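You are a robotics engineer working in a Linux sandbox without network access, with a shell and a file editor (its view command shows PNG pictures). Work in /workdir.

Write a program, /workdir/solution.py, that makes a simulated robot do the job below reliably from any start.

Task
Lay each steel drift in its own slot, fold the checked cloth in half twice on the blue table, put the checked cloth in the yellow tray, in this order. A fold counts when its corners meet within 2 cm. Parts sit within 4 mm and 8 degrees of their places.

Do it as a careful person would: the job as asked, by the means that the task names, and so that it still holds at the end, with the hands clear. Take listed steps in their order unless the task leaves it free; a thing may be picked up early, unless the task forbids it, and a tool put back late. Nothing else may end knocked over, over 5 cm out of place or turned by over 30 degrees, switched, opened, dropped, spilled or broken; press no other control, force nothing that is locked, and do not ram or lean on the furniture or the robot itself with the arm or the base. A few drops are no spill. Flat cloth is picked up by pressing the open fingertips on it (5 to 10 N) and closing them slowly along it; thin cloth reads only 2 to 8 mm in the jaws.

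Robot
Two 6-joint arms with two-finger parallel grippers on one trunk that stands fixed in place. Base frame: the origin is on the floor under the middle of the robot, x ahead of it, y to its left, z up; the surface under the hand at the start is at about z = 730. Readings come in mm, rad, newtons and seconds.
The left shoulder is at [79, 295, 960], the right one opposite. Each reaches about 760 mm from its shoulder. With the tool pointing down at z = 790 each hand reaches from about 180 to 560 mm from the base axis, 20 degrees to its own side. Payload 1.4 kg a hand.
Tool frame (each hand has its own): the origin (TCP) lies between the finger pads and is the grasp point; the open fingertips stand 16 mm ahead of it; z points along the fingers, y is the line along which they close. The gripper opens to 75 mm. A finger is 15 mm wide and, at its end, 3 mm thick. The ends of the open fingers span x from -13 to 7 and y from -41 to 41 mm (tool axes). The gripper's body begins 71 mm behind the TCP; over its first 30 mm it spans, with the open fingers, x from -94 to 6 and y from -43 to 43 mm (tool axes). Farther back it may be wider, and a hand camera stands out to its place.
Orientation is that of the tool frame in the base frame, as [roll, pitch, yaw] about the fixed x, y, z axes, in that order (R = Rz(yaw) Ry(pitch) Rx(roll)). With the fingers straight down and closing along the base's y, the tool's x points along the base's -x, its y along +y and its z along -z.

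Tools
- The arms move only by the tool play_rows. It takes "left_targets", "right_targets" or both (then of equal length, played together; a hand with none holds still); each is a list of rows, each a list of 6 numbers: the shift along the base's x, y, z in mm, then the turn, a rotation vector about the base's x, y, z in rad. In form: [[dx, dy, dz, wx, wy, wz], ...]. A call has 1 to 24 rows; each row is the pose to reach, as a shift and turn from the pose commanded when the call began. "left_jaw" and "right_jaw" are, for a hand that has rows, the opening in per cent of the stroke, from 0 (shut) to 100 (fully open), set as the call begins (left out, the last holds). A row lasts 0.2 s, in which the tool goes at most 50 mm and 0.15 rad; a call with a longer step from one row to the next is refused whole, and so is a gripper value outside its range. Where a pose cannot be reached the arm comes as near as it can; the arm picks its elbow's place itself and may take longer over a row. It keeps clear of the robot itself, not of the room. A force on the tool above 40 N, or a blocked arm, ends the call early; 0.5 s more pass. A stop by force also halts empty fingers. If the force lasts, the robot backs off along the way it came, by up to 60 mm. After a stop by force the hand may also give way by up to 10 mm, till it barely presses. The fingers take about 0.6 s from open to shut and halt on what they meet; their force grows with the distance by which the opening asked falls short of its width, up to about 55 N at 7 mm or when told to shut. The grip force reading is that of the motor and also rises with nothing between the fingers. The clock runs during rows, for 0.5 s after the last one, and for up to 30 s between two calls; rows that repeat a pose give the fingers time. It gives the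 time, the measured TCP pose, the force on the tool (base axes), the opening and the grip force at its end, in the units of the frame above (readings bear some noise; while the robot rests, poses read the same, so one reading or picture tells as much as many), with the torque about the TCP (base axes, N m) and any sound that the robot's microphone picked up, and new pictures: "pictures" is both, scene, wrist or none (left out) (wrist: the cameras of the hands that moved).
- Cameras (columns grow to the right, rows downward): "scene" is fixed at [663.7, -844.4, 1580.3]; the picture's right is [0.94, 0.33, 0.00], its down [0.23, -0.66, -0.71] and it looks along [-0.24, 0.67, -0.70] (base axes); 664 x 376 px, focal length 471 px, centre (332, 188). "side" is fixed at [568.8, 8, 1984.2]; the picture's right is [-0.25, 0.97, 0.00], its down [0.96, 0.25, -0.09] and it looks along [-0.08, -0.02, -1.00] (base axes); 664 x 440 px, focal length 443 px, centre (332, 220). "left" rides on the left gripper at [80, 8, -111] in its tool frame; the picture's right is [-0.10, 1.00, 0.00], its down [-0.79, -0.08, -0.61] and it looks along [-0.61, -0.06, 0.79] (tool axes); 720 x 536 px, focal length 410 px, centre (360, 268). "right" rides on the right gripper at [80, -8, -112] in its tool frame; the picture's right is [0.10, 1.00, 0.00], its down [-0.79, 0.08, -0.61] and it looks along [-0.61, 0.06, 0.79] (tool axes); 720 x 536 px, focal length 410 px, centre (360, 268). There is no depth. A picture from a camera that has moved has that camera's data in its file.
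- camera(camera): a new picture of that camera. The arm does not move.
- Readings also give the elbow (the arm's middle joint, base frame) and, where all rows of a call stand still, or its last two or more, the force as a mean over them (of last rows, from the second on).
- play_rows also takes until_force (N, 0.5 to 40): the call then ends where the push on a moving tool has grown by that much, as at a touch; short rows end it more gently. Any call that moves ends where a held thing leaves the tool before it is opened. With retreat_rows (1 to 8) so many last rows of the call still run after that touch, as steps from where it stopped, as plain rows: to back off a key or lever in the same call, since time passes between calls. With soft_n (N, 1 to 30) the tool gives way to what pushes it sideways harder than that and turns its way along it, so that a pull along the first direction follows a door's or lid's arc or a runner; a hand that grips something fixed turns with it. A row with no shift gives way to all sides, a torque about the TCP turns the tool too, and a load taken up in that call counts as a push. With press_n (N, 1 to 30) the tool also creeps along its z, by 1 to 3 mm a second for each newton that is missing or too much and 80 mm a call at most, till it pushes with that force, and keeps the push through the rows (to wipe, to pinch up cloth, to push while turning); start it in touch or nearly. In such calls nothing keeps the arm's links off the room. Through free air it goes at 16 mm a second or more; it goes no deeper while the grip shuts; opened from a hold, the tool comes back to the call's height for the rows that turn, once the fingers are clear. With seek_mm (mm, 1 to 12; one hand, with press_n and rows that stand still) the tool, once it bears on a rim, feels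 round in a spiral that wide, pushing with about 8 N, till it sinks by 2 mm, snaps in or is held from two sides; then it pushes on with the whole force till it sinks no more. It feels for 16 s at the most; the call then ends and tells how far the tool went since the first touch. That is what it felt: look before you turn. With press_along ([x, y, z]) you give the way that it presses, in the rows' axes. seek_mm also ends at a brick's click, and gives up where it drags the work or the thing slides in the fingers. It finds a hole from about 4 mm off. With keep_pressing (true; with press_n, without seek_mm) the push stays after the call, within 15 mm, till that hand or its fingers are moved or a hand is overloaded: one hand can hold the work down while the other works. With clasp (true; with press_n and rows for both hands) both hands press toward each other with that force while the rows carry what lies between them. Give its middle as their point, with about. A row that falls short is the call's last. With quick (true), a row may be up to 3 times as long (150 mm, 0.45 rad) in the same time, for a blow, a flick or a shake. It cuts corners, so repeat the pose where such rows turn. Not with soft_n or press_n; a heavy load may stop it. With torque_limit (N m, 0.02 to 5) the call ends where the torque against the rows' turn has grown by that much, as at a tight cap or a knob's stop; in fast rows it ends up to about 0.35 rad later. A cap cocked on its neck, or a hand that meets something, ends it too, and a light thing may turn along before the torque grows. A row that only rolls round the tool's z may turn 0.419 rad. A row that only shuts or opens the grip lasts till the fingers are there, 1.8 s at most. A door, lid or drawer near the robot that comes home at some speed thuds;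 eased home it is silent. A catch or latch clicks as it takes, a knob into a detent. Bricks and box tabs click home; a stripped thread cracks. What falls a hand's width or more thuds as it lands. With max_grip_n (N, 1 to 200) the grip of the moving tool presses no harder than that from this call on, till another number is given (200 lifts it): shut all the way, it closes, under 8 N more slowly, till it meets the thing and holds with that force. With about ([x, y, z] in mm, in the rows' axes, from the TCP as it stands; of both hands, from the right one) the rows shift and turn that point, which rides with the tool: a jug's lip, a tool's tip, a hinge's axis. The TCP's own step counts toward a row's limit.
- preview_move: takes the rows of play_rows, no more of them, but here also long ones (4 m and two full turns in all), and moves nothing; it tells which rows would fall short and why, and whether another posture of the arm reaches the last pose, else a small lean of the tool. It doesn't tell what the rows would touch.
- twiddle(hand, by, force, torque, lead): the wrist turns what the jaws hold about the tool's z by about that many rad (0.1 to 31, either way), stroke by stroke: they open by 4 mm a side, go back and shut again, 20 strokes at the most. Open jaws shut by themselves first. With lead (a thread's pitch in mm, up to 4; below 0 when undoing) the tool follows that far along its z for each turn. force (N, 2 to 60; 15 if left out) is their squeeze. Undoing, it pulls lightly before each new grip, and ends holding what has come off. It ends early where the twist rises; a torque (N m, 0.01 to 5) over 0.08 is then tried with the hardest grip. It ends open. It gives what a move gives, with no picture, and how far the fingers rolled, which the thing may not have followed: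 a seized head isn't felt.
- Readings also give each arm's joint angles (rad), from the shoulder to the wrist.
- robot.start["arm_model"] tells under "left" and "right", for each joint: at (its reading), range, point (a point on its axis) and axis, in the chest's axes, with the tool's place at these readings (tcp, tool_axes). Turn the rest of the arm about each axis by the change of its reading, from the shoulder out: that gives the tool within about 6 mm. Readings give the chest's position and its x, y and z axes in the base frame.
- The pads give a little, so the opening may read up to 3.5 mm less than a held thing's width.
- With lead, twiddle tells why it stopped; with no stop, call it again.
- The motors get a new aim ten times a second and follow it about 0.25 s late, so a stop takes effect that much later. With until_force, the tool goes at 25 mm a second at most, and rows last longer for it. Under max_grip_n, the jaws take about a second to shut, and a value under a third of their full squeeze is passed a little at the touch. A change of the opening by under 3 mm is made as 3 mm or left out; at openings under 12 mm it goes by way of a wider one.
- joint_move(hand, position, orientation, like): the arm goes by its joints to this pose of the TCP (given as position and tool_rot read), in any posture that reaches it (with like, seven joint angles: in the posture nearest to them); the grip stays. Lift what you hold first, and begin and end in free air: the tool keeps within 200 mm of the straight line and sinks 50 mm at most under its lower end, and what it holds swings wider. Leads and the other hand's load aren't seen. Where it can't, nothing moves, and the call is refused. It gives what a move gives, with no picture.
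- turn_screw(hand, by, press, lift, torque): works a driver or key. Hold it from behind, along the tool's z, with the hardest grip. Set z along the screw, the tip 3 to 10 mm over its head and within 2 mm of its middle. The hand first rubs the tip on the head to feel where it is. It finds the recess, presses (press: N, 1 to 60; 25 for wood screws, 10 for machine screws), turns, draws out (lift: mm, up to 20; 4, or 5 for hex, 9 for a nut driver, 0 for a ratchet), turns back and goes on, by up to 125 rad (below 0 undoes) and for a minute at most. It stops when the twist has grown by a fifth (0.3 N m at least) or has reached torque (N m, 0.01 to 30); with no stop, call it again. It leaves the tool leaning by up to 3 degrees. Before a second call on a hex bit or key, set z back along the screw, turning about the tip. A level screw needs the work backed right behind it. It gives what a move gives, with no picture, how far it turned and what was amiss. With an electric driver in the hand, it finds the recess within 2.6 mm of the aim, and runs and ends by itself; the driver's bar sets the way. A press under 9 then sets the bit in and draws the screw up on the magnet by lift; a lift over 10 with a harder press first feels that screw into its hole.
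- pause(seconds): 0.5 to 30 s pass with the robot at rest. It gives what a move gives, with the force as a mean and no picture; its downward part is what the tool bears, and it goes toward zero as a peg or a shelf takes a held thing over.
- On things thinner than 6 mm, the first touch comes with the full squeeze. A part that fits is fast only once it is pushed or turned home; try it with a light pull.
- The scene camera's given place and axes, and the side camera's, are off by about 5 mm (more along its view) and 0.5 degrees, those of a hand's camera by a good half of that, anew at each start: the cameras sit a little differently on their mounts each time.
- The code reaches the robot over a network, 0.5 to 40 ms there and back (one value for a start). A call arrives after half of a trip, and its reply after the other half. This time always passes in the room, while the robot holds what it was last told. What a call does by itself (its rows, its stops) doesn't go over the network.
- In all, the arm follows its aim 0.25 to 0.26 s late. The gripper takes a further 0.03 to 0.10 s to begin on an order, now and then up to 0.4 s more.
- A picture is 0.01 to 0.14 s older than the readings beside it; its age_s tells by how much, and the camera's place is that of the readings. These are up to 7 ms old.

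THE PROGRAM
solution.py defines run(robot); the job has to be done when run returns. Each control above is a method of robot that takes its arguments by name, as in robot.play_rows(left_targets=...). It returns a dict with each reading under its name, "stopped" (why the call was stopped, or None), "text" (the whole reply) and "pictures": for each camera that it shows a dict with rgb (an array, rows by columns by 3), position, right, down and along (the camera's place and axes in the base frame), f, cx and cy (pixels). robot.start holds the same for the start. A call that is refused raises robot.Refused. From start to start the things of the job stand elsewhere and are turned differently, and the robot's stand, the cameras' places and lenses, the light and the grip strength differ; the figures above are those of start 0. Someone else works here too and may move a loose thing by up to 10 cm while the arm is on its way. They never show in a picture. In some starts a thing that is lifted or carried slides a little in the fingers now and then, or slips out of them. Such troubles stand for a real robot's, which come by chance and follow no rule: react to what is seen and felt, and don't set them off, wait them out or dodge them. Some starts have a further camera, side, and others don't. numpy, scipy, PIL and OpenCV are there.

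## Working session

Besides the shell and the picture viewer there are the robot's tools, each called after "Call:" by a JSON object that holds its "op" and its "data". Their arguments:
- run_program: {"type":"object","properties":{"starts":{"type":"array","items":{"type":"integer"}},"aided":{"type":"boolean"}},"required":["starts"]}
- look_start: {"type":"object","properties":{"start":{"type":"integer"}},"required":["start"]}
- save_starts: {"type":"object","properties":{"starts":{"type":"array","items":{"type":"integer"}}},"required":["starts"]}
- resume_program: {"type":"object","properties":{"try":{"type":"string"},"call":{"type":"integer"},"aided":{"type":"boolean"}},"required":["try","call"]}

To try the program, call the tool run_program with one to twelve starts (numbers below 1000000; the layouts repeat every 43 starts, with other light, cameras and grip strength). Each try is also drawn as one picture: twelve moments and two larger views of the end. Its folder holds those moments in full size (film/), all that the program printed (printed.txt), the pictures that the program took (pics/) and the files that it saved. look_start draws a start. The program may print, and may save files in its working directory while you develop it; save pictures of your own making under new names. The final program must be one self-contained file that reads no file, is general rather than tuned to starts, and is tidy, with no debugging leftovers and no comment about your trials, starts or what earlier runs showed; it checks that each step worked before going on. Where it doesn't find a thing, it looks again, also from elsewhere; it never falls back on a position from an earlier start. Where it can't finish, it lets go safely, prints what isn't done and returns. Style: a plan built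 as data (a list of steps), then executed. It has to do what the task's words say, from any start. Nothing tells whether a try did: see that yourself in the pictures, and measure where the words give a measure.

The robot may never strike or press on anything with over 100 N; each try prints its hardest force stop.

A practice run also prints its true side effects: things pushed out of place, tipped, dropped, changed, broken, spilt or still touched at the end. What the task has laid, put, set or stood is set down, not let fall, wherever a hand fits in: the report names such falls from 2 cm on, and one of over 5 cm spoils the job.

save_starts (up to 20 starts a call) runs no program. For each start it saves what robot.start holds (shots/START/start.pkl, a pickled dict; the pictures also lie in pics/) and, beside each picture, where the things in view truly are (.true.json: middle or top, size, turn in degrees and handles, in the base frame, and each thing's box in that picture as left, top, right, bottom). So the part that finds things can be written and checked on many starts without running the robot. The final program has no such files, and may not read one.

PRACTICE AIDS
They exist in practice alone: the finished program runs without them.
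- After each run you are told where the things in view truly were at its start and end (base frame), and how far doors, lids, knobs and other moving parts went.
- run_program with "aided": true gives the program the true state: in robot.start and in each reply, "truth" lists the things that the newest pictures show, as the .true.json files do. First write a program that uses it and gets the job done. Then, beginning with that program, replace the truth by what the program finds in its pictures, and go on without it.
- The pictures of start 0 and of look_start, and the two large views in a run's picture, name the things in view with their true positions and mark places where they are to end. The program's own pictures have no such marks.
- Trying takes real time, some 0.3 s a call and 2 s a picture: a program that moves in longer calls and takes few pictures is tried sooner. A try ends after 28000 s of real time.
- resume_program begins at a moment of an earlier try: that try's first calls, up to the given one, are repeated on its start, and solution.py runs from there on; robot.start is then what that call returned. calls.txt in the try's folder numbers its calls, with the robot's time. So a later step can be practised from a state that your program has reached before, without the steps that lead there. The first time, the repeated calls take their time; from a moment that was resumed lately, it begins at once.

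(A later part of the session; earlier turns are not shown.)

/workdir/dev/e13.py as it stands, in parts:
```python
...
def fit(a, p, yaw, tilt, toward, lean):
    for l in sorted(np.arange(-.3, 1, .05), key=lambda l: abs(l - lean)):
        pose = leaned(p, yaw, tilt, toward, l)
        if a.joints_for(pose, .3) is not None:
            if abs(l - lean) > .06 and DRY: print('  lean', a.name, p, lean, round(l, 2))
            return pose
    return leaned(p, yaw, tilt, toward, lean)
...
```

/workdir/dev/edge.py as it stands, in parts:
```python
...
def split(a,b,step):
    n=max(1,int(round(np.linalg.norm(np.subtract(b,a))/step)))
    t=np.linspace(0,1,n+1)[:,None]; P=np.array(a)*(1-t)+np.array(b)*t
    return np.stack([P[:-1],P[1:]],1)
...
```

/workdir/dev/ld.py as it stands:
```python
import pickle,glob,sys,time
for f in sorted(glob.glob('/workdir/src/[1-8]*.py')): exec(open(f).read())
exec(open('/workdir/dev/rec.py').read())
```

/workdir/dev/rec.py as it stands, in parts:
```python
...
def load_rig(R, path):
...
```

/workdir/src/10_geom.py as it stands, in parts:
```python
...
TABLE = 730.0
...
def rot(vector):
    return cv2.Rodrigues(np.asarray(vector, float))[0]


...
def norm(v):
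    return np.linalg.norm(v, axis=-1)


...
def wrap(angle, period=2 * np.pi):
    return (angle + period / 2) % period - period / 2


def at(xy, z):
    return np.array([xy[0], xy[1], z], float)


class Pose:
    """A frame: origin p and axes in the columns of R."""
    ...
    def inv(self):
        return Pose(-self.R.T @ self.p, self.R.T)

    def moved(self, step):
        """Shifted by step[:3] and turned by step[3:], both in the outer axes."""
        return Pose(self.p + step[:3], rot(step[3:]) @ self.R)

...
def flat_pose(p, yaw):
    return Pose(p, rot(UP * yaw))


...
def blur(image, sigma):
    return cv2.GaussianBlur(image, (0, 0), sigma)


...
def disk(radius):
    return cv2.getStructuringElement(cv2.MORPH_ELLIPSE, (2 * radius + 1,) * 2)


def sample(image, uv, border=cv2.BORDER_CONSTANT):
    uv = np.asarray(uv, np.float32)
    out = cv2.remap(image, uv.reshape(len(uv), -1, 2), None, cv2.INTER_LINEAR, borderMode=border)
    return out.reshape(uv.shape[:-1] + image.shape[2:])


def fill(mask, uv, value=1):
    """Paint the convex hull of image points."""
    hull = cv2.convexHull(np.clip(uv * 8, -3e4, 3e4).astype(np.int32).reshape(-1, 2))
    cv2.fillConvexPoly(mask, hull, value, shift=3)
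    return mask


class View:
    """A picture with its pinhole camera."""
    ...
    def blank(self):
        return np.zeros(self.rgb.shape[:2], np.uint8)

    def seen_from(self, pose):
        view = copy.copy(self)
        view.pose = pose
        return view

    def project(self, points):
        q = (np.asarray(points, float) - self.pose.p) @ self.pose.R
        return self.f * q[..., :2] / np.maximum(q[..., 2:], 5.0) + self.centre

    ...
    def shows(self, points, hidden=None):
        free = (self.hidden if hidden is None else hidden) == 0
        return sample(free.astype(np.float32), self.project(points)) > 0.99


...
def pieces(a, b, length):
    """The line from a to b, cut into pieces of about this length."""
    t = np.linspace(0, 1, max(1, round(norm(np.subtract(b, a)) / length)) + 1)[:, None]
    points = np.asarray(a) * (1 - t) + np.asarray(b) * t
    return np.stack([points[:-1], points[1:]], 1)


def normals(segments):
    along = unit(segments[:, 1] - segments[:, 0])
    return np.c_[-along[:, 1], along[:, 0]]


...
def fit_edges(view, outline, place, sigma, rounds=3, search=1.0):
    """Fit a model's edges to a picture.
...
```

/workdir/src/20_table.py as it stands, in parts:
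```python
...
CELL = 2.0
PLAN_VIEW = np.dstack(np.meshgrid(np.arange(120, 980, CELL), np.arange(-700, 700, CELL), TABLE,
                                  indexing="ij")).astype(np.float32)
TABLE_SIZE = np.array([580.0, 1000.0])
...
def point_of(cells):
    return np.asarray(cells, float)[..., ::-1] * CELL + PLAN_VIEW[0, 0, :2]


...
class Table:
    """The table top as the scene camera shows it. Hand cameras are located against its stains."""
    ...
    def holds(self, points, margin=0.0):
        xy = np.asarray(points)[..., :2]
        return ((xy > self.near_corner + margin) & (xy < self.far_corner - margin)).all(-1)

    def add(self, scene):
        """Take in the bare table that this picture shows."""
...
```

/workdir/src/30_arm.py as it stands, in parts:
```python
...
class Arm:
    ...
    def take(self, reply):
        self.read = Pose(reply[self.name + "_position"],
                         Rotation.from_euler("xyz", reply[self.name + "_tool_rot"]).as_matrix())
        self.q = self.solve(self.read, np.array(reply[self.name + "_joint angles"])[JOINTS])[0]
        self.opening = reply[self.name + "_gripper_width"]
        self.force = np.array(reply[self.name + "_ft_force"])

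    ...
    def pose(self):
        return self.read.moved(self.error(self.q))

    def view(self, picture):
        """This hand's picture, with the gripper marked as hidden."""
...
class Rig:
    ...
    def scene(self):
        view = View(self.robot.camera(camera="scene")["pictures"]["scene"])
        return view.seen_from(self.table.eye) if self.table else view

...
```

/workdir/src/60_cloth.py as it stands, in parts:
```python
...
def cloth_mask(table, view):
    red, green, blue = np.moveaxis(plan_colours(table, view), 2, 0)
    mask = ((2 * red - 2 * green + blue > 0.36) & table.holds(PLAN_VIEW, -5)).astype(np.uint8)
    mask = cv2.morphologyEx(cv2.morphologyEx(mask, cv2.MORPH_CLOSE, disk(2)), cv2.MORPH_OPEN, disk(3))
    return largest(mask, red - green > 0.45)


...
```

```bash
cd /workdir && cat > src/50_board.py <<'E'


# ---------------------------------------------------------------- finding the board and the drifts

Drift = namedtuple("Drift", "name length pin slot")
DRIFTS = [Drift("tiny", 62, 2.5, -96), Drift("stubby", 84, 3.3, -48), Drift("short", 106, 4.1, 0),
          Drift("medium", 128, 5.1, 48), Drift("long", 150, 5.7, 96)]
HEX_CORNER, HEX_FLAT, PIN_LENGTH = 9.05, 7.84, 24.2
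SLOT_FLOOR, SLOT_DEPTH = TABLE + 15.3, 8.0
BOARD_SIZE = np.array([168.0, 227.0])


def brackets():
    """The edges and the solid blocks of the brackets that form the slots, in the board's frame."""
    edges, blocks = [], []
    for drift in DRIFTS:
        end = drift.length / 2 + 1.4
        plan = np.array([(18, -14), (end + 4, -14), (end + 4, 14), (18, 14),
                         (18, 10), (end, 10), (end, -10), (18, -10)])
        for side in (-1, 1):
            low, high = (np.c_[plan * [side, 1] + [0, drift.slot], np.full(8, z)] for z in (0, SLOT_DEPTH))
            for k in range(8):
                edges += [*pieces(low[k - 1], low[k], 14), *pieces(high[k - 1], high[k], 14), [low[k], high[k]]]
            blocks += [np.vstack([low[k], high[k]]) for k in ([0, 1, 6, 7], [1, 2, 5, 6], [2, 3, 4, 5])]
    return np.array(edges), np.array(blocks)


BRACKET_EDGES, BRACKET_BLOCKS = brackets()


def spot_board(table, scene):
    """The board's rough pose: where a fixed picture best matches the pattern of its brackets."""
    light = sample(scene.log.mean(2), scene.project(PLAN_VIEW + np.float32([0, 0, SLOT_FLOOR + 6 - TABLE])))
    light = light - blur(light, 4)
    best = (0.0, None)
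    for yaw in np.radians(np.arange(-180, 180, 3)):
        pattern = np.zeros((141, 141), np.float32)
        for block in flat_pose([0, 0, 0], yaw)(BRACKET_BLOCKS):
            fill(pattern, block[:, 1::-1] / CELL + 70)
        match = cv2.matchTemplate(light, blur(pattern, 1) - blur(pattern, 4), cv2.TM_CCOEFF_NORMED)
        _, score, _, cell = cv2.minMaxLoc(match * table.top[70:-70, 70:-70])
        if score > best[0]:
            best = (score, flat_pose(at(point_of(np.add(cell, 70)), SLOT_FLOOR), yaw))
    return best


def fit_board(view, board, sigma, hidden=None):
    """Shift and turn the camera till the brackets fit. Returns its pose, the covariance and the contrast."""
    edges, blocks = board(BRACKET_EDGES), board(BRACKET_BLOCKS)

    def outline(x):
        seen = view.seen_from(view.pose.moved(x))
        solid = view.blank()
        for block in seen.project(blocks):
            fill(solid, block)
        segments = seen.project(edges)
        inner, outer = (sample(solid.astype(np.float32), segments.mean(1) + side * normals(segments))
                        for side in (1.8, -1.8))
        use = (abs(inner - outer) > 0.95) & seen.shows(edges, hidden).all(1)
        use &= norm(segments[:, 1] - segments[:, 0]) > 4
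        return edges[use], (inner - outer)[use]

    step, covariance, _, found = fit_edges(view, outline, lambda x, e: view.seen_from(view.pose.moved(x)).project(e),
                                           sigma)
    return view.pose.moved(step), covariance, found.mean() if len(found) > 25 else 0.0


def drift_corners(drift):
    """Rings of six corners along the drift; its x axis points to the pin."""
    half, turn = drift.length / 2, np.arange(6) * np.pi / 3
    rings = [(-half, 0.75), (3 - half, 1), (half - PIN_LENGTH - 6, 1), (half - PIN_LENGTH, 0.65)]
    return np.array([np.c_[np.full(6, x), HEX_CORNER * scale * np.cos(turn), HEX_CORNER * scale * np.sin(turn)]
                     for x, scale in rings])


def drift_edges(drift, eye):
    """The edges of a drift that show from the point eye, given in its own frame."""
    rings, half = drift_corners(drift), drift.length / 2
    outward = np.cross(np.roll(rings[:-1], -1, 1) - rings[:-1], rings[1:] - rings[:-1])
    front = np.vstack([[eye[0] < -half] * 6, ((eye - rings[:-1]) * outward).sum(2) > 0,
                       [eye[0] > half - PIN_LENGTH] * 6])
    edges = [[rings[i, k], rings[i, (k + 1) % 6]] for i in range(4) for k in range(6) if front[i:i + 2, k].any()]
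    for i in range(3):
        for k in range(6):
            if front[i + 1, k] or front[i + 1, k - 1]:
                edges += list(pieces(rings[i, k], rings[i + 1, k], 14))
    turn = np.arctan2(eye[2], eye[1]) + np.arange(-2, 7) * np.pi / 4
    tip = np.c_[np.full(9, half), drift.pin * np.cos(turn), drift.pin * np.sin(turn)]
    for k in (0, 4):
        edges += list(pieces(tip[k] - [PIN_LENGTH - 3, 0, 0], tip[k], 11))
    return np.array(edges + [tip[k:k + 2] for k in range(8 if eye[0] > half else 4)])


def cover(view, drift, pose, mask):
    """Paint a drift's outline into a mask of this picture."""
    rings = drift_corners(drift)
    return fill(mask, view.project(pose(np.vstack([*rings, rings[3] + [PIN_LENGTH, 0, 0]]))))


Sighting = namedtuple("Sighting", "drift pose contrast whole")


def fit_drift(view, drift, pose, sigma, search=1.0):
    """Fit a drift near this pose; sigma is for shifts and turns along its own axes."""
    def placed(x):
        return pose * Pose(x[:3], rot(x[3:]))

    def outline(x):
        edges = drift_edges(drift, placed(x).inv()(view.pose.p))
        edges = edges[view.shows(placed(x)(edges)).all(1)]
        return edges, np.zeros(len(edges))

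    step, _, edges, found = fit_edges(view, outline, lambda x, e: view.project(placed(x)(e)), sigma, search=search)
    along = edges.reshape(-1, 2, 3)[..., 0].mean(1) if len(edges) else np.zeros(0)
    half = drift.length / 2
    parts = [along < 3.5 - half, (along > 3.5 - half) & (along < half - 31), abs(along - half + 27) < 4,
             along > half - 22]
    seen = [found[part].mean() for part in parts if part.sum() > 2]
    return Sighting(drift, placed(step), np.mean(seen) if len(seen) > 1 else 0.0, len(seen) == 4)
E
cat > dev/t21.py <<'E'
exec(open('dev/ld.py').read()); import json
out=[]
for s in range(0,60):
    st=pickle.load(open(f'shots/{s}/start.pkl','rb')); sc=View(st['pictures']['scene']); tb=Table(sc); t0=time.time()
    score,b=spot_board(tb,sc); out.append([s,score*100,*(b.p[:2]-tb.far_corner+TABLE_SIZE/2),np.degrees(b.yaw)])
print(time.time()-t0); print(np.rint(out).astype(int).tolist())
E
python3 dev/t21.py
```

```text
0.704587459564209
[[0, 71, 26, 248, 0], [1, 76, 28, 248, 0], [2, 76, 24, 246, 0], [3, 69, 28, 252, 0], [4, 75, 28, 252, 0], [5, 63, 22, 248, 0], [6, 63, 26, 250, 0], [7, 78, 26, 248, 0], [8, 72, 26, 246, 0], [9, 72, 32, 252, 0], [10, 73, 24, 248, 0], [11, 59, 28, 246, 0], [12, 68, 22, 248, 0], [13, 54, 30, 254, 0], [14, 74, 26, 248, 0], [15, 74, 28, 252, 0], [16, 67, 30, 252, 0], [17, 28, 36, 260, 0], [18, 66, 26, 246, 0], [19, 68, 28, 252, 0], [20, 53, 34, 260, 0], [21, 61, 32, 254, 0], [22, 74, 26, 250, 0], [23, 67, 26, 250, 0], [24, 74, 24, 246, 0], [25, 51, 30, 254, 0], [26, 66, 28, 248, 0], [27, 66, 26, 254, 0], [28, 60, 30, 252, 0], [29, 68, 24, 250, 0], [30, 70, 28, 250, 0], [31, 54, 26, 246, 0], [32, 68, 28, 254, 0], [33, 67, 28, 250, 0], [34, 68, 30, 252, 0], [35, 72, 24, 248, 0], [36, 68, 26, 248, 0], [37, 57, 30, 252, 0],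 [38, 68, 30, 254, 0], [39, 71, 26, 252, 0], [40, 67, 28, 252, 0], [41, 65, 28, 254, 0], [42, 65, 28, 248, 0], [43, 66, 26, 246, 0], [44, 61, 30, 254, 0], [45, 73, 26, 248, 0], [46, 75, 30, 252, 0], [47, 46, 30, 258, 0], [48, 63, 28, 254, 0], [49, 66, 24, 242, 0], [50, 69, 28, 248, 0], [51, 51, 28, 254, 0], [52, 54, 26, 246, 0], [53, 69, 26, 250, 0], [54, 64, 30, 256, 0], [55, 59, 22, 236, 0], [56, 67, 24, 244, 0], [57, 71, 28, 254, 0], [58, 75, 28, 248, 0], [59, 66, 26, 256, 0]]
```

```bash
cd /workdir && cat >> src/50_board.py <<'E'


def spot_bars(views, allowed):
    """Places in the plan view where these pictures show long parallel edges, as (pose, length), best first."""
    points = PLAN_VIEW + np.float32([0, 0, HEX_FLAT])
    flow, count = np.zeros(allowed.shape, np.complex64), np.zeros(allowed.shape, np.float32)
    for view in views:
        ray = points - view.pose.p
        shown = view.shows(points) & (-ray[..., 2] > 0.55 * norm(ray)) & allowed
        shown = cv2.erode(shown.astype(np.uint8), disk(1))
        dx, dy = np.gradient(sample(blur(view.log, 1), view.project(points)), axis=(0, 1))
        slope = ((dx + 1j * dy) ** 2).mean(2)
        flow += shown * slope / (abs(slope) + 0.03 ** 2)
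        count += shown
    flow /= np.maximum(count, 1)
    best, shape = np.zeros(allowed.shape, np.float32), np.zeros(allowed.shape + (2,))
    for yaw in np.radians(np.arange(0, 180, 5)):
        gain = ((-(flow * np.exp(-2j * yaw)).real - 0.2) * np.where(count, 1, 0.2)).astype(np.float32)
        for length in (drift.length for drift in DRIFTS):
            outline = flat_pose([0, 0, 0], yaw)([[x, y, 0] for x in (-length / 2, length / 2) for y in (-9, 9)])
            score = cv2.filter2D(gain, -1, fill(np.zeros((81, 81), np.float32), outline[:, 1::-1] / CELL + 40))
            shape[score > best] = yaw, length
            best = np.maximum(best, score)
    bars = []
    while best.max() > 12 and len(bars) < 9:
        cell = np.unravel_index(best.argmax(), best.shape)
        yaw, length = shape[cell]
        bars.append((flat_pose(points[cell], yaw), length))
        along, across = np.moveaxis(abs(bars[-1][0].inv()(points))[..., :2], 2, 0)
        best[(along < length / 2 + 22) & (across < 24)] = 0
    return bars


def identify(view, bar, length, drifts):
    """The drift, and its way round, that fits this bar best."""
    tries = [fit_drift(view, drift, bar * flat_pose([0, 0, 0], turn), [9, 3, 0.5, 0.01, 0.005, 0.05])
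             for drift in drifts if abs(drift.length - length) < 50 for turn in (0, np.pi)]
    return max(tries, key=lambda sighting: sighting.contrast, default=None)
E
cat > dev/t22.py <<'E'
exec(open('dev/ld.py').read())
def views_of(run):
    log=pickle.load(open(run+'/log.pkl','rb')); rig=load_rig(None,run+'/rig.pkl'); a=rig.left; V=[]
    for n,k,o in log[1:16]:
        if 'left' in o.get('pictures',{}): a.take(o); V.append(a.view(o['pictures']['left']))
    sc=View(log[2][2]['pictures']['scene']).seen_from(rig.table.eye)
    T={t['name'].split()[0]:t for t in log[0][2]['truth'] if 'drift' in t['name']}
    return rig,V,sc,T
if __name__=='__main__':
  for run in sys.argv[1:]:
    rig,V,sc,T=views_of('runs/'+run); score,board=spot_board(rig.table,sc); o=[]
    for v in V:
        cam,cov,c=fit_board(v,board,[5,5,.3,.001,.001,.02]); o.append(round(c,2))
        if c>.55: b=v.pose*cam.inv()*board; o.append(b.p[:2].round(1).tolist()); 
    print(run,round(score,2),board.p[:2],o)
    allowed=rig.table.holds(PLAN_VIEW,15)&(abs(board.inv()(PLAN_VIEW)[...,:2])>BOARD_SIZE/2+8).any(-1)&(cv2.dilate(cloth_mask(rig.table,sc).astype(np.uint8),disk(5))==0)
    t0=time.time(); bars=spot_bars(V,allowed); t1=time.time()
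    for p,L in bars:
        n=min(T,key=lambda n:norm(T[n]['centre']-p.p)); e=p.inv()(T[n]['centre'])
        v=max(V,key=lambda v:v.shows(p([[-L/2-9,0,0],[0,0,0],[L/2+9,0,0]])).sum()-norm(v.pose.p-p.p)/500)
        r=sorted([(fit_drift(v,d,p*flat_pose([0,0,0],t),[9,3,.5,.01,.005,.05])) for d in DRIFTS if abs(d.length-L)<50 for t in(0,np.pi)],key=lambda s:-s.contrast)
        print('  ',n,e[:2].astype(int),int(L),'|',[(s.drift.name,int(np.degrees(wrap(s.pose.yaw-np.radians(T[n]['yaw'])))),round(s.contrast,2),int(s.whole)) for s in r[:2]])
    print('   time',round(t1-t0,1),round(time.time()-t1,1))
E
python3 dev/t22.py 016_start27 016_start3 016_start7 013_start42 2>&1 | sed 's/np.float[0-9]*//g'
```

```text
016_start27 0.72 [516. 300.] [(0.86), [515.7, 296.2], (0.86), [515.0, 296.3], (0.61), [516.1, 296.4], (0.83), [516.0, 296.2], (0.87), [516.4, 297.0]]
   long [-4 -4] 150 | [('long', -179, (0.47), 1), ('short', -179, (0.43), 1)]
   medium [  0 -10] 128 | [('medium', 0, (0.66), 1), ('short', 0, (0.61), 1)]
   short [-5 -8] 106 | [('short', 0, (0.62), 1), ('stubby', 0, (0.59), 1)]
   long [ -4 -28] 150 | [('medium', 178, (0.4), 1), ('long', 1, (0.38), 1)]
   stubby [ -2 -20] 84 | [('stubby', 0, (0.63), 1), ('short', -1, (0.48), 1)]
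   stubby [-24 221] 150 | [('long', -162, (0.3), 1), ('long', 16, (0.27), 1)]
   short [-24 -26] 128 | [('stubby', -179, (0.59), 1), ('short', -179, (0.52), 1)]
   short [72 -1] 150 | [('long', 158, (0.33), 0), ('medium', 158, (0.32), 0)]
   tiny [-12   2] 62 | [('short', 171, (0.52), 0), ('stubby', 172, (0.51), 0)]
   time 3.2 1.6
016_start3 0.7 [596. 288.] [(0.84), [597.4, 284.4], (0.82), [596.8, 284.5], (0.59), [598.2, 283.9], (0.83), [597.8, 284.9], (0.84), [596.9, 285.3]]
   long [ 1 14] 150 | [('long', 0, (0.65), 1), ('medium', 0, (0.59), 1)]
   medium [ 3 21] 128 | [('medium', 0, (0.62), 1), ('short', 0, (0.59), 1)]
   short [ 5 19] 106 | [('short', 0, (0.62), 1), ('stubby', 0, (0.58), 1)]
   tiny [-24  10] 150 | [('medium', -168, (0.45), 1), ('medium', 12, (0.45), 1)]
   stubby [15  1] 84 | [('short', 0, (0.45), 0), ('tiny', -169, (0.41), 1)]
   stubby [-11  24] 128 | [('short', -11, (0.39), 1), ('medium', -1, (0.38), 1)]
   short [ -7 -13] 150 | [('long', -25, (0.27), 1), ('short', -22, (0.26), 1)]
   tiny [ 18 -48] 150 | [('medium', -178, (0.44), 1), ('short', 0, (0.43), 1)]
   tiny [-154    2] 150 | [('long', 88, (0.46), 1), ('medium', 87, (0.42), 1)]
   time 3.3 1.7
016_start7 0.79 [578. 294.] [(0.86), [579.5, 292.7], (0.85), [578.7, 292.6], (0.61), [580.1, 292.1], (0.86), [579.7, 292.7], (0.87), [579.3, 293.2]]
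   long [-3  2] 150 | [('long', 0, (0.6), 1), ('long', 179, (0.45), 1)]
   medium [-5  9] 128 | [('medium', 0, (0.6), 1), ('long', 0, (0.51), 0)]
   short [-7  6] 106 | [('short', 0, (0.69), 1), ('stubby', 0, (0.56), 1)]
   stubby [-7 -1] 84 | [('stubby', 0, (0.62), 1), ('tiny', -3, (0.48), 1)]
   long [ -4 -22] 150 | [('long', -168, (0.37), 1), ('medium', 11, (0.36), 1)]
   tiny [-45  -9] 150 | [('short', -158, (0.43), 1), ('medium', 22, (0.4), 1)]
   stubby [-165  -66] 150 | [('medium', -88, (0.47), 1), ('short', -89, (0.44), 1)]
   medium [-91  11] 150 | [('long', 0, (0.58), 0), ('short', 3, (0.57), 0)]
   medium [-23 -11] 150 | [('long', 7, (0.45), 0), ('long', -172, (0.4), 0)]
   time 3.4 1.6
013_start42 0.64 [576. 290.] [(0.84), [577.6, 286.2], (0.83), [577.2, 287.3], (0.53), (0.8), [577.5, 287.5], (0.84), [578.2, 287.0]]
   long [ 2 -6] 150 | [('medium', 0, (0.57), 1), ('long', 0, (0.57), 1)]
   medium [1 4] 128 | [('medium', 0, (0.7), 1), ('short', 0, (0.54), 1)]
   short [-12  -6] 128 | [('short', 0, (0.63), 1), ('stubby', 0, (0.56), 1)]
   stubby [2 3] 84 | [('tiny', -2, (0.5), 0), ('stubby', 0, (0.49), 1)]
   tiny [ 6 -1] 62 | [('tiny', 0, (0.59), 1), ('stubby', -1, (0.4), 1)]
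   long [-53   0] 128 | [('long', -16, (0.28), 1), ('short', -20, (0.26), 1)]
   medium [-85   5] 150 | [('long', -179, (0.55), 0), ('medium', -179, (0.48), 0)]
   short [-11 226] 128 | [('medium', 41, (0.41), 1), ('medium', -139, (0.37), 1)]
   medium [-49  -2] 150 | [('short', -154, (0.41), 0), ('short', 16, (0.4), 0)]
   time 2.9 1.9
```

```bash
cd /workdir; wc -l src/*.py dev/*.py | tail -60; cat src/10_geom.py src/20_table.py
```

```text
   224 src/10_geom.py
   124 src/20_table.py
   277 src/30_arm.py
    37 src/40_survey.py
   157 src/50_board.py
    56 src/60_cloth.py
    30 dev/base.py
    30 dev/e1.py
    29 dev/e10.py
    30 dev/e11.py
    36 dev/e12.py
    39 dev/e13.py
    20 dev/e2.py
    38 dev/e3.py
    28 dev/e4.py
    12 dev/e5.py
    14 dev/e6.py
    21 dev/e7.py
    26 dev/e8.py
    29 dev/e9.py
    25 dev/edge.py
    19 dev/fake.py
    31 dev/kin.py
     7 dev/lay.py
     3 dev/ld.py
    18 dev/lm.py
    10 dev/mont.py
    45 dev/rec.py
    44 dev/reg.py
    13 dev/summ.py
    14 dev/summ2.py
    15 dev/t1.py
    68 dev/t10.py
    15 dev/t11.py
     6 dev/t12.py
    11 dev/t13.py
    21 dev/t14.py
    19 dev/t15.py
     4 dev/t16.py
     8 dev/t17.py
     7 dev/t18.py
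    15 dev/t19.py
    18 dev/t2.py
    15 dev/t20.py
     6 dev/t21.py
    23 dev/t22.py
    26 dev/t3.py
    12 dev/t4.py
    33 dev/t5.py
    15 dev/t6.py
    14 dev/t7.py
    53 dev/t8.py
    59 dev/t9.py
     9 dev/tc.py
    24 dev/vis.py
  1982 total
import copy
from collections import namedtuple

import cv2
import numpy as np
from scipy.ndimage import gaussian_filter1d
from scipy.optimize import least_squares
from scipy.spatial.transform import Rotation

TABLE = 730.0
UP = np.array([0.0, 0.0, 1.0])


class Trouble(Exception):
    """A step cannot be finished."""


# ---------------------------------------------------------------- geometry

def rot(vector):
    return cv2.Rodrigues(np.asarray(vector, float))[0]


def rotvec(matrix):
    return Rotation.from_matrix(matrix).as_rotvec()


def norm(v):
    return np.linalg.norm(v, axis=-1)


def unit(v):
    return np.asarray(v, float) / (norm(v)[..., None] + 1e-12)


def heading(v):
    return np.arctan2(v[1], v[0])


def wrap(angle, period=2 * np.pi):
    return (angle + period / 2) % period - period / 2


def at(xy, z):
    return np.array([xy[0], xy[1], z], float)


class Pose:
    """A frame: origin p and axes in the columns of R."""

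    def __init__(self, p, R):
        self.p, self.R = np.array(p, float), np.array(R, float)

    def __call__(self, points):
        return np.asarray(points, float) @ self.R.T + self.p

    def __mul__(self, other):
        return Pose(self(other.p), self.R @ other.R)

    def inv(self):
        return Pose(-self.R.T @ self.p, self.R.T)

    def moved(self, step):
        """Shifted by step[:3] and turned by step[3:], both in the outer axes."""
        return Pose(self.p + step[:3], rot(step[3:]) @ self.R)

    def shifted(self, shift):
        return Pose(self.p + shift, self.R)

    def step_to(self, other):
        return np.r_[other.p - self.p, rotvec(other.R @ self.R.T)]

    @property
    def yaw(self):
        return heading(self.R[:, 0])


def flat_pose(p, yaw):
    return Pose(p, rot(UP * yaw))


# ---------------------------------------------------------------- pictures

def blur(image, sigma):
    return cv2.GaussianBlur(image, (0, 0), sigma)


def masked_blur(image, weight, sigma):
    return blur(image * weight, sigma) / (blur(weight, sigma) + 1e-4)


def disk(radius):
    return cv2.getStructuringElement(cv2.MORPH_ELLIPSE, (2 * radius + 1,) * 2)


def sample(image, uv, border=cv2.BORDER_CONSTANT):
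    uv = np.asarray(uv, np.float32)
    out = cv2.remap(image, uv.reshape(len(uv), -1, 2), None, cv2.INTER_LINEAR, borderMode=border)
    return out.reshape(uv.shape[:-1] + image.shape[2:])


def fill(mask, uv, value=1):
    """Paint the convex hull of image points."""
    hull = cv2.convexHull(np.clip(uv * 8, -3e4, 3e4).astype(np.int32).reshape(-1, 2))
    cv2.fillConvexPoly(mask, hull, value, shift=3)
    return mask


class View:
    """A picture with its pinhole camera."""

    def __init__(self, picture):
        u, _, vt = np.linalg.svd(np.array([picture[k] for k in ("right", "down", "along")], float).T)
        self.pose = Pose(picture["position"], u @ vt)
        self.f = picture["f"]
        self.centre = np.array([picture["cx"], picture["cy"]]) - 0.5
        self.rgb = np.asarray(picture["rgb"])[..., :3]
        self.log = np.log(blur(self.rgb.astype(np.float32), 0.7) + 8)
        self.hidden = self.blank()

    def blank(self):
        return np.zeros(self.rgb.shape[:2], np.uint8)

    def seen_from(self, pose):
        view = copy.copy(self)
        view.pose = pose
        return view

    def project(self, points):
        q = (np.asarray(points, float) - self.pose.p) @ self.pose.R
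        return self.f * q[..., :2] / np.maximum(q[..., 2:], 5.0) + self.centre

    def hit(self, uv, z):
        """Where the rays through these pixels meet the level plane at height z."""
        uv = np.asarray(uv, float)
        ray = np.concatenate([(uv - self.centre) / self.f, np.ones(uv.shape[:-1] + (1,))], -1) @ self.pose.R.T
        return self.pose.p + ray * (z - self.pose.p[2]) / np.minimum(ray[..., 2:], -1e-3)

    def shows(self, points, hidden=None):
        free = (self.hidden if hidden is None else hidden) == 0
        return sample(free.astype(np.float32), self.project(points)) > 0.99


# ---------------------------------------------------------------- fitting models to edges

def pieces(a, b, length):
    """The line from a to b, cut into pieces of about this length."""
    t = np.linspace(0, 1, max(1, round(norm(np.subtract(b, a)) / length)) + 1)[:, None]
    points = np.asarray(a) * (1 - t) + np.asarray(b) * t
    return np.stack([points[:-1], points[1:]], 1)


def normals(segments):
    along = unit(segments[:, 1] - segments[:, 0])
    return np.c_[-along[:, 1], along[:, 0]]


def edge_strength(view, segments, polarity, reach):
    """Contrast (0 to 1) across each segment, at half-pixel offsets along its normal."""
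    offsets = np.arange(-2 * reach - 2, 2 * reach + 3) / 2
    t = np.linspace(0.1, 0.9, 7)[None, :, None]
    line = segments[:, None, 0] * (1 - t) + segments[:, None, 1] * t
    uv = line[:, :, None] + offsets[None, None, :, None] * normals(segments)[:, None, None]
    profile = sample(view.log, uv, cv2.BORDER_REPLICATE).mean(1)
    slope = profile[:, 4:] - profile[:, :-4]
    contrast = np.sqrt((slope ** 2).mean(2))
    contrast[slope.mean(2) * polarity[:, None] < 0] = 0
    return contrast / (contrast + 0.08)


def fit_edges(view, outline, place, sigma, rounds=3, search=1.0):
    """Fit a model's edges to a picture.

    outline(x) gives the visible edge pieces and their polarity, place(x, pieces) their pixels;
    x starts at zero with standard deviations sigma. Returns x, its covariance, and the pieces
    with the contrast found on each.
    """
    rng = np.random.default_rng(0)
    sigma = np.asarray(sigma, float)
    x = np.zeros(len(sigma))
    for turn in range(rounds + 1):
        edges, polarity = outline(x * sigma)
        if len(edges) < 4:
            return x * sigma, np.diag(sigma ** 2), edges, np.zeros(len(edges))
        segments = place(x * sigma, edges)
        n = normals(segments)
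        jac = np.stack([((place((x + 0.01 * e) * sigma, edges) - segments).mean(1) * n).sum(1) / 0.01
                        for e in np.eye(len(x))], 1)
        spread = search * 0.35 ** turn if turn < rounds else 0.0
        width = spread * np.median(norm(jac))
        reach = int(np.clip(3 * spread * np.percentile(norm(jac), 90), 4, 60))
        strength = edge_strength(view, segments, polarity, reach)
        weight = np.clip(norm(segments[:, 1] - segments[:, 0]) / 14, 0, 1.5)
        rows = np.arange(len(edges))

        def index(offset):
            return np.clip(np.rint(2 * (offset + reach)).astype(int), 0, 4 * reach)

        step, cloud = np.zeros(len(x)), np.eye(len(x)) * spread ** 2
        for k in range(9 if width > 0.5 else 0):
            soft = gaussian_filter1d(strength ** 2, max(1.0, 0.5 * width * 0.7 ** k), axis=1)
            trials = step + rng.standard_normal((500 if k else 3000, len(x))) @ np.linalg.cholesky(cloud).T
            trials[0] = step
            score = soft[rows, index(trials @ jac.T)] @ weight - 0.1 * ((x + trials) ** 2).sum(1)
            best = trials[np.argsort(-score)[:25]]
            step = best[0]
            cloud = 1.3 * (best - step).T @ (best - step) / 25 + 1e-9 * np.eye(len(x))
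        offsets = np.arange(-2 * reach, 2 * reach + 1) / 2
        for window in (1.5, 1.2, 1.0, 1.0):
            near = np.exp(-0.5 * ((offsets - (jac @ step)[:, None]) / window) ** 2)
            contrast = 0.08 * strength / (1 - strength)
            peak = np.clip((contrast * near).argmax(1), 1, 4 * reach - 1)
            for _ in range(2):
                peak = np.clip(peak + np.sign(contrast[rows, peak + 1] - contrast[rows, peak - 1]).astype(int)
                               * (contrast[rows, peak] < np.maximum(contrast[rows, peak + 1], contrast[rows, peak - 1])),
                               1, 4 * reach - 1)
            a, b, c = (contrast[rows, peak + i] for i in (-1, 0, 1))
            target = offsets[peak] + 0.5 * np.clip((c - a) / (2 * np.maximum(2 * b - a - c, 1e-6)), -1, 1)
            trust = 8 * weight * strength[rows, peak] ** 2 / (1 + ((target - jac @ step) / window) ** 2) ** 2
            information = jac.T @ (jac * trust[:, None]) + np.eye(len(x))
            step = np.linalg.solve(information, jac.T @ (trust * target) - x)
        x = x + step
    found = strength[rows, index(jac @ step)]
    return x * sigma, np.linalg.inv(information) * np.outer(sigma, sigma), edges, found


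# ---------------------------------------------------------------- the table top as a reference

CELL = 2.0
PLAN_VIEW = np.dstack(np.meshgrid(np.arange(120, 980, CELL), np.arange(-700, 700, CELL), TABLE,
                                  indexing="ij")).astype(np.float32)
TABLE_SIZE = np.array([580.0, 1000.0])


def cell_of(points):
    """Column and row in the plan view."""
    return ((np.asarray(points)[..., :2] - PLAN_VIEW[0, 0, :2]) / CELL)[..., ::-1]


def point_of(cells):
    return np.asarray(cells, float)[..., ::-1] * CELL + PLAN_VIEW[0, 0, :2]


def warmth(log):
    """Red against blue: shows the table's stains and ignores shadows."""
    return log[..., 0] - log[..., 2]


def smooth_part(view, scale):
    """Pixels away from sharp edges, and so from the things on the table."""
    light = blur(view.log.mean(2), scale)
    slope = np.hypot(cv2.Sobel(light, cv2.CV_32F, 1, 0), cv2.Sobel(light, cv2.CV_32F, 0, 1)) / 8
    sharp = cv2.morphologyEx((slope > 0.035).astype(np.uint8), cv2.MORPH_CLOSE, disk(round(5 * scale)))
    return ((cv2.dilate(sharp, disk(round(2 * scale))) | view.hidden) == 0).astype(np.float32)


def shift_of_stains(slope, ray):
    """How the tint seen along each ray answers to a shift and turn of the camera."""
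    slope = np.c_[slope, -(slope * ray[:, :2]).sum(1) / ray[:, 2]]
    return np.c_[slope, np.cross(ray, slope)]


Fix = namedtuple("Fix", "pose covariance agreement scene_tilt")


class Table:
    """The table top as the scene camera shows it. Hand cameras are located against its stains."""

    def __init__(self, scene):
        self.eye = scene.pose
        tint = sample(warmth(scene.log), scene.project(PLAN_VIEW))
        xs, ys = PLAN_VIEW[:, 0, 0], PLAN_VIEW[0, :, 1]
        far = self.wall(xs, np.median(tint[:, abs(ys) < 300], 1), 740)
        self.far_corner = np.array([far, self.wall(ys, np.median(tint[abs(xs - far + 80) < 60], 0), 380)])
        self.near_corner = self.far_corner - TABLE_SIZE
        self.top = self.holds(PLAN_VIEW, 12)
        self.tint = np.median(tint[self.top & (PLAN_VIEW[..., 1] > -250)])
        self.sum, self.weight = np.zeros_like(tint), np.zeros_like(tint)
        self.add(scene)

    @staticmethod
    def wall(places, tint, beyond):
        rise = gaussian_filter1d(tint, 2, order=1)
        return places[np.argmax(rise * (places > beyond))]

    def holds(self, points, margin=0.0):
        xy = np.asarray(points)[..., :2]
        return ((xy > self.near_corner + margin) & (xy < self.far_corner - margin)).all(-1)

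    def add(self, scene):
        """Take in the bare table that this picture shows."""
        uv = scene.project(PLAN_VIEW)
        tint, light = sample(warmth(scene.log), uv), sample(scene.log.mean(2), uv)
        other = (blur(tint, 1.5) > self.tint + 0.3) | (light < np.median(light[self.top]) - 0.6)
        other = cv2.morphologyEx(other.astype(np.uint8), cv2.MORPH_OPEN, disk(2))
        other = cv2.dilate(cv2.morphologyEx(other, cv2.MORPH_CLOSE, disk(8)), disk(4))
        bare = self.top & (other == 0) & (sample(smooth_part(scene, 0.6), uv) > 0.9)
        _, labels, stats, _ = cv2.connectedComponentsWithStats(bare.astype(np.uint8))
        bare &= stats[labels, cv2.CC_STAT_AREA] > 400
        self.sum += tint * bare
        self.weight += bare

    def locate(self, view, sigma):
        """The camera pose at which the picture agrees with the table, or None."""
        tint, usable = blur(warmth(view.log), 1.2), smooth_part(view, 1.4)
        seen = np.argwhere(sample(usable, view.project(PLAN_VIEW[::8, ::8])) * self.weight[::8, ::8]) * 8
        if len(seen) < 30:
            return None
        low, high = np.maximum(seen.min(0) - 24, 0), seen.max(0) + 24
        box = np.s_[low[0]:high[0], low[1]:high[1]]
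        points, known = PLAN_VIEW[box], self.weight[box] > 0
        stains = self.sum[box] / np.maximum(self.weight[box], 1)
        prior = np.diag(1 / np.asarray(sigma, float) ** 2)
        x = np.zeros(6)
        for scale in [8] * 5 * int(sigma[0] > 8) + [4, 4, 4, 2, 2, 1, 1, 1]:
            pose = view.pose.moved(x)
            uv = view.seen_from(pose).project(points)
            ray = points - pose.p.astype(np.float32)
            both = (known & (sample(usable, uv) > 0.9) & (-ray[..., 2] > 0.35 * norm(ray))).astype(np.float32)

            def shrink(image):
                return cv2.resize(image, None, fx=1 / scale, fy=1 / scale, interpolation=cv2.INTER_AREA)

            weight = shrink(both)
            use = weight > 0.5
            if use.sum() < 25:
                return None
            a, b = (shrink(image * both) / (weight + 1e-6) for image in (sample(tint, uv), stains))
            fine_a, fine_b = masked_blur(a, weight, 1.2), masked_blur(b, weight, 1.2)
            a, b = fine_a - masked_blur(a, weight, 6), fine_b - masked_blur(b, weight, 6)
            gain = np.median(abs(b[use])) / (np.median(abs(a[use])) + 1e-9)
            error = a * gain - b
            local = masked_blur(error ** 2, weight, 2.5)[use]
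            noise = np.median(local) + 1e-9
            fit = 1 / (1 + (local / noise / 2) ** 2)
            slope = np.stack(np.gradient((fine_a * gain + fine_b) / 2, CELL * scale), -1)[use]
            ray = shrink(ray)[use]
            jac = shift_of_stains(slope, ray)
            trust = fit / noise / 25
            information = jac.T @ (jac * trust[:, None]) + prior
            x = x + np.linalg.solve(information, jac.T @ (error[use] * trust) - prior @ x)
        a, b = a[use], b[use]
        agreement = (fit * a * b).sum() / np.sqrt((fit * a * a).sum() * (fit * b * b).sum() + 1e-18)
        covariance = np.linalg.inv(information)
        tilt = -shift_of_stains(slope, ray + pose.p - self.eye.p)[:, 3:5]
        tilt = np.c_[tilt, error[use]]
        tilt -= jac @ np.linalg.solve(information - 0.99 * prior, jac.T @ (tilt * trust[:, None]))
        return Fix(view.pose.moved(x), covariance, agreement, tilt[:, :2].T @ (tilt * trust[:, None]))
```

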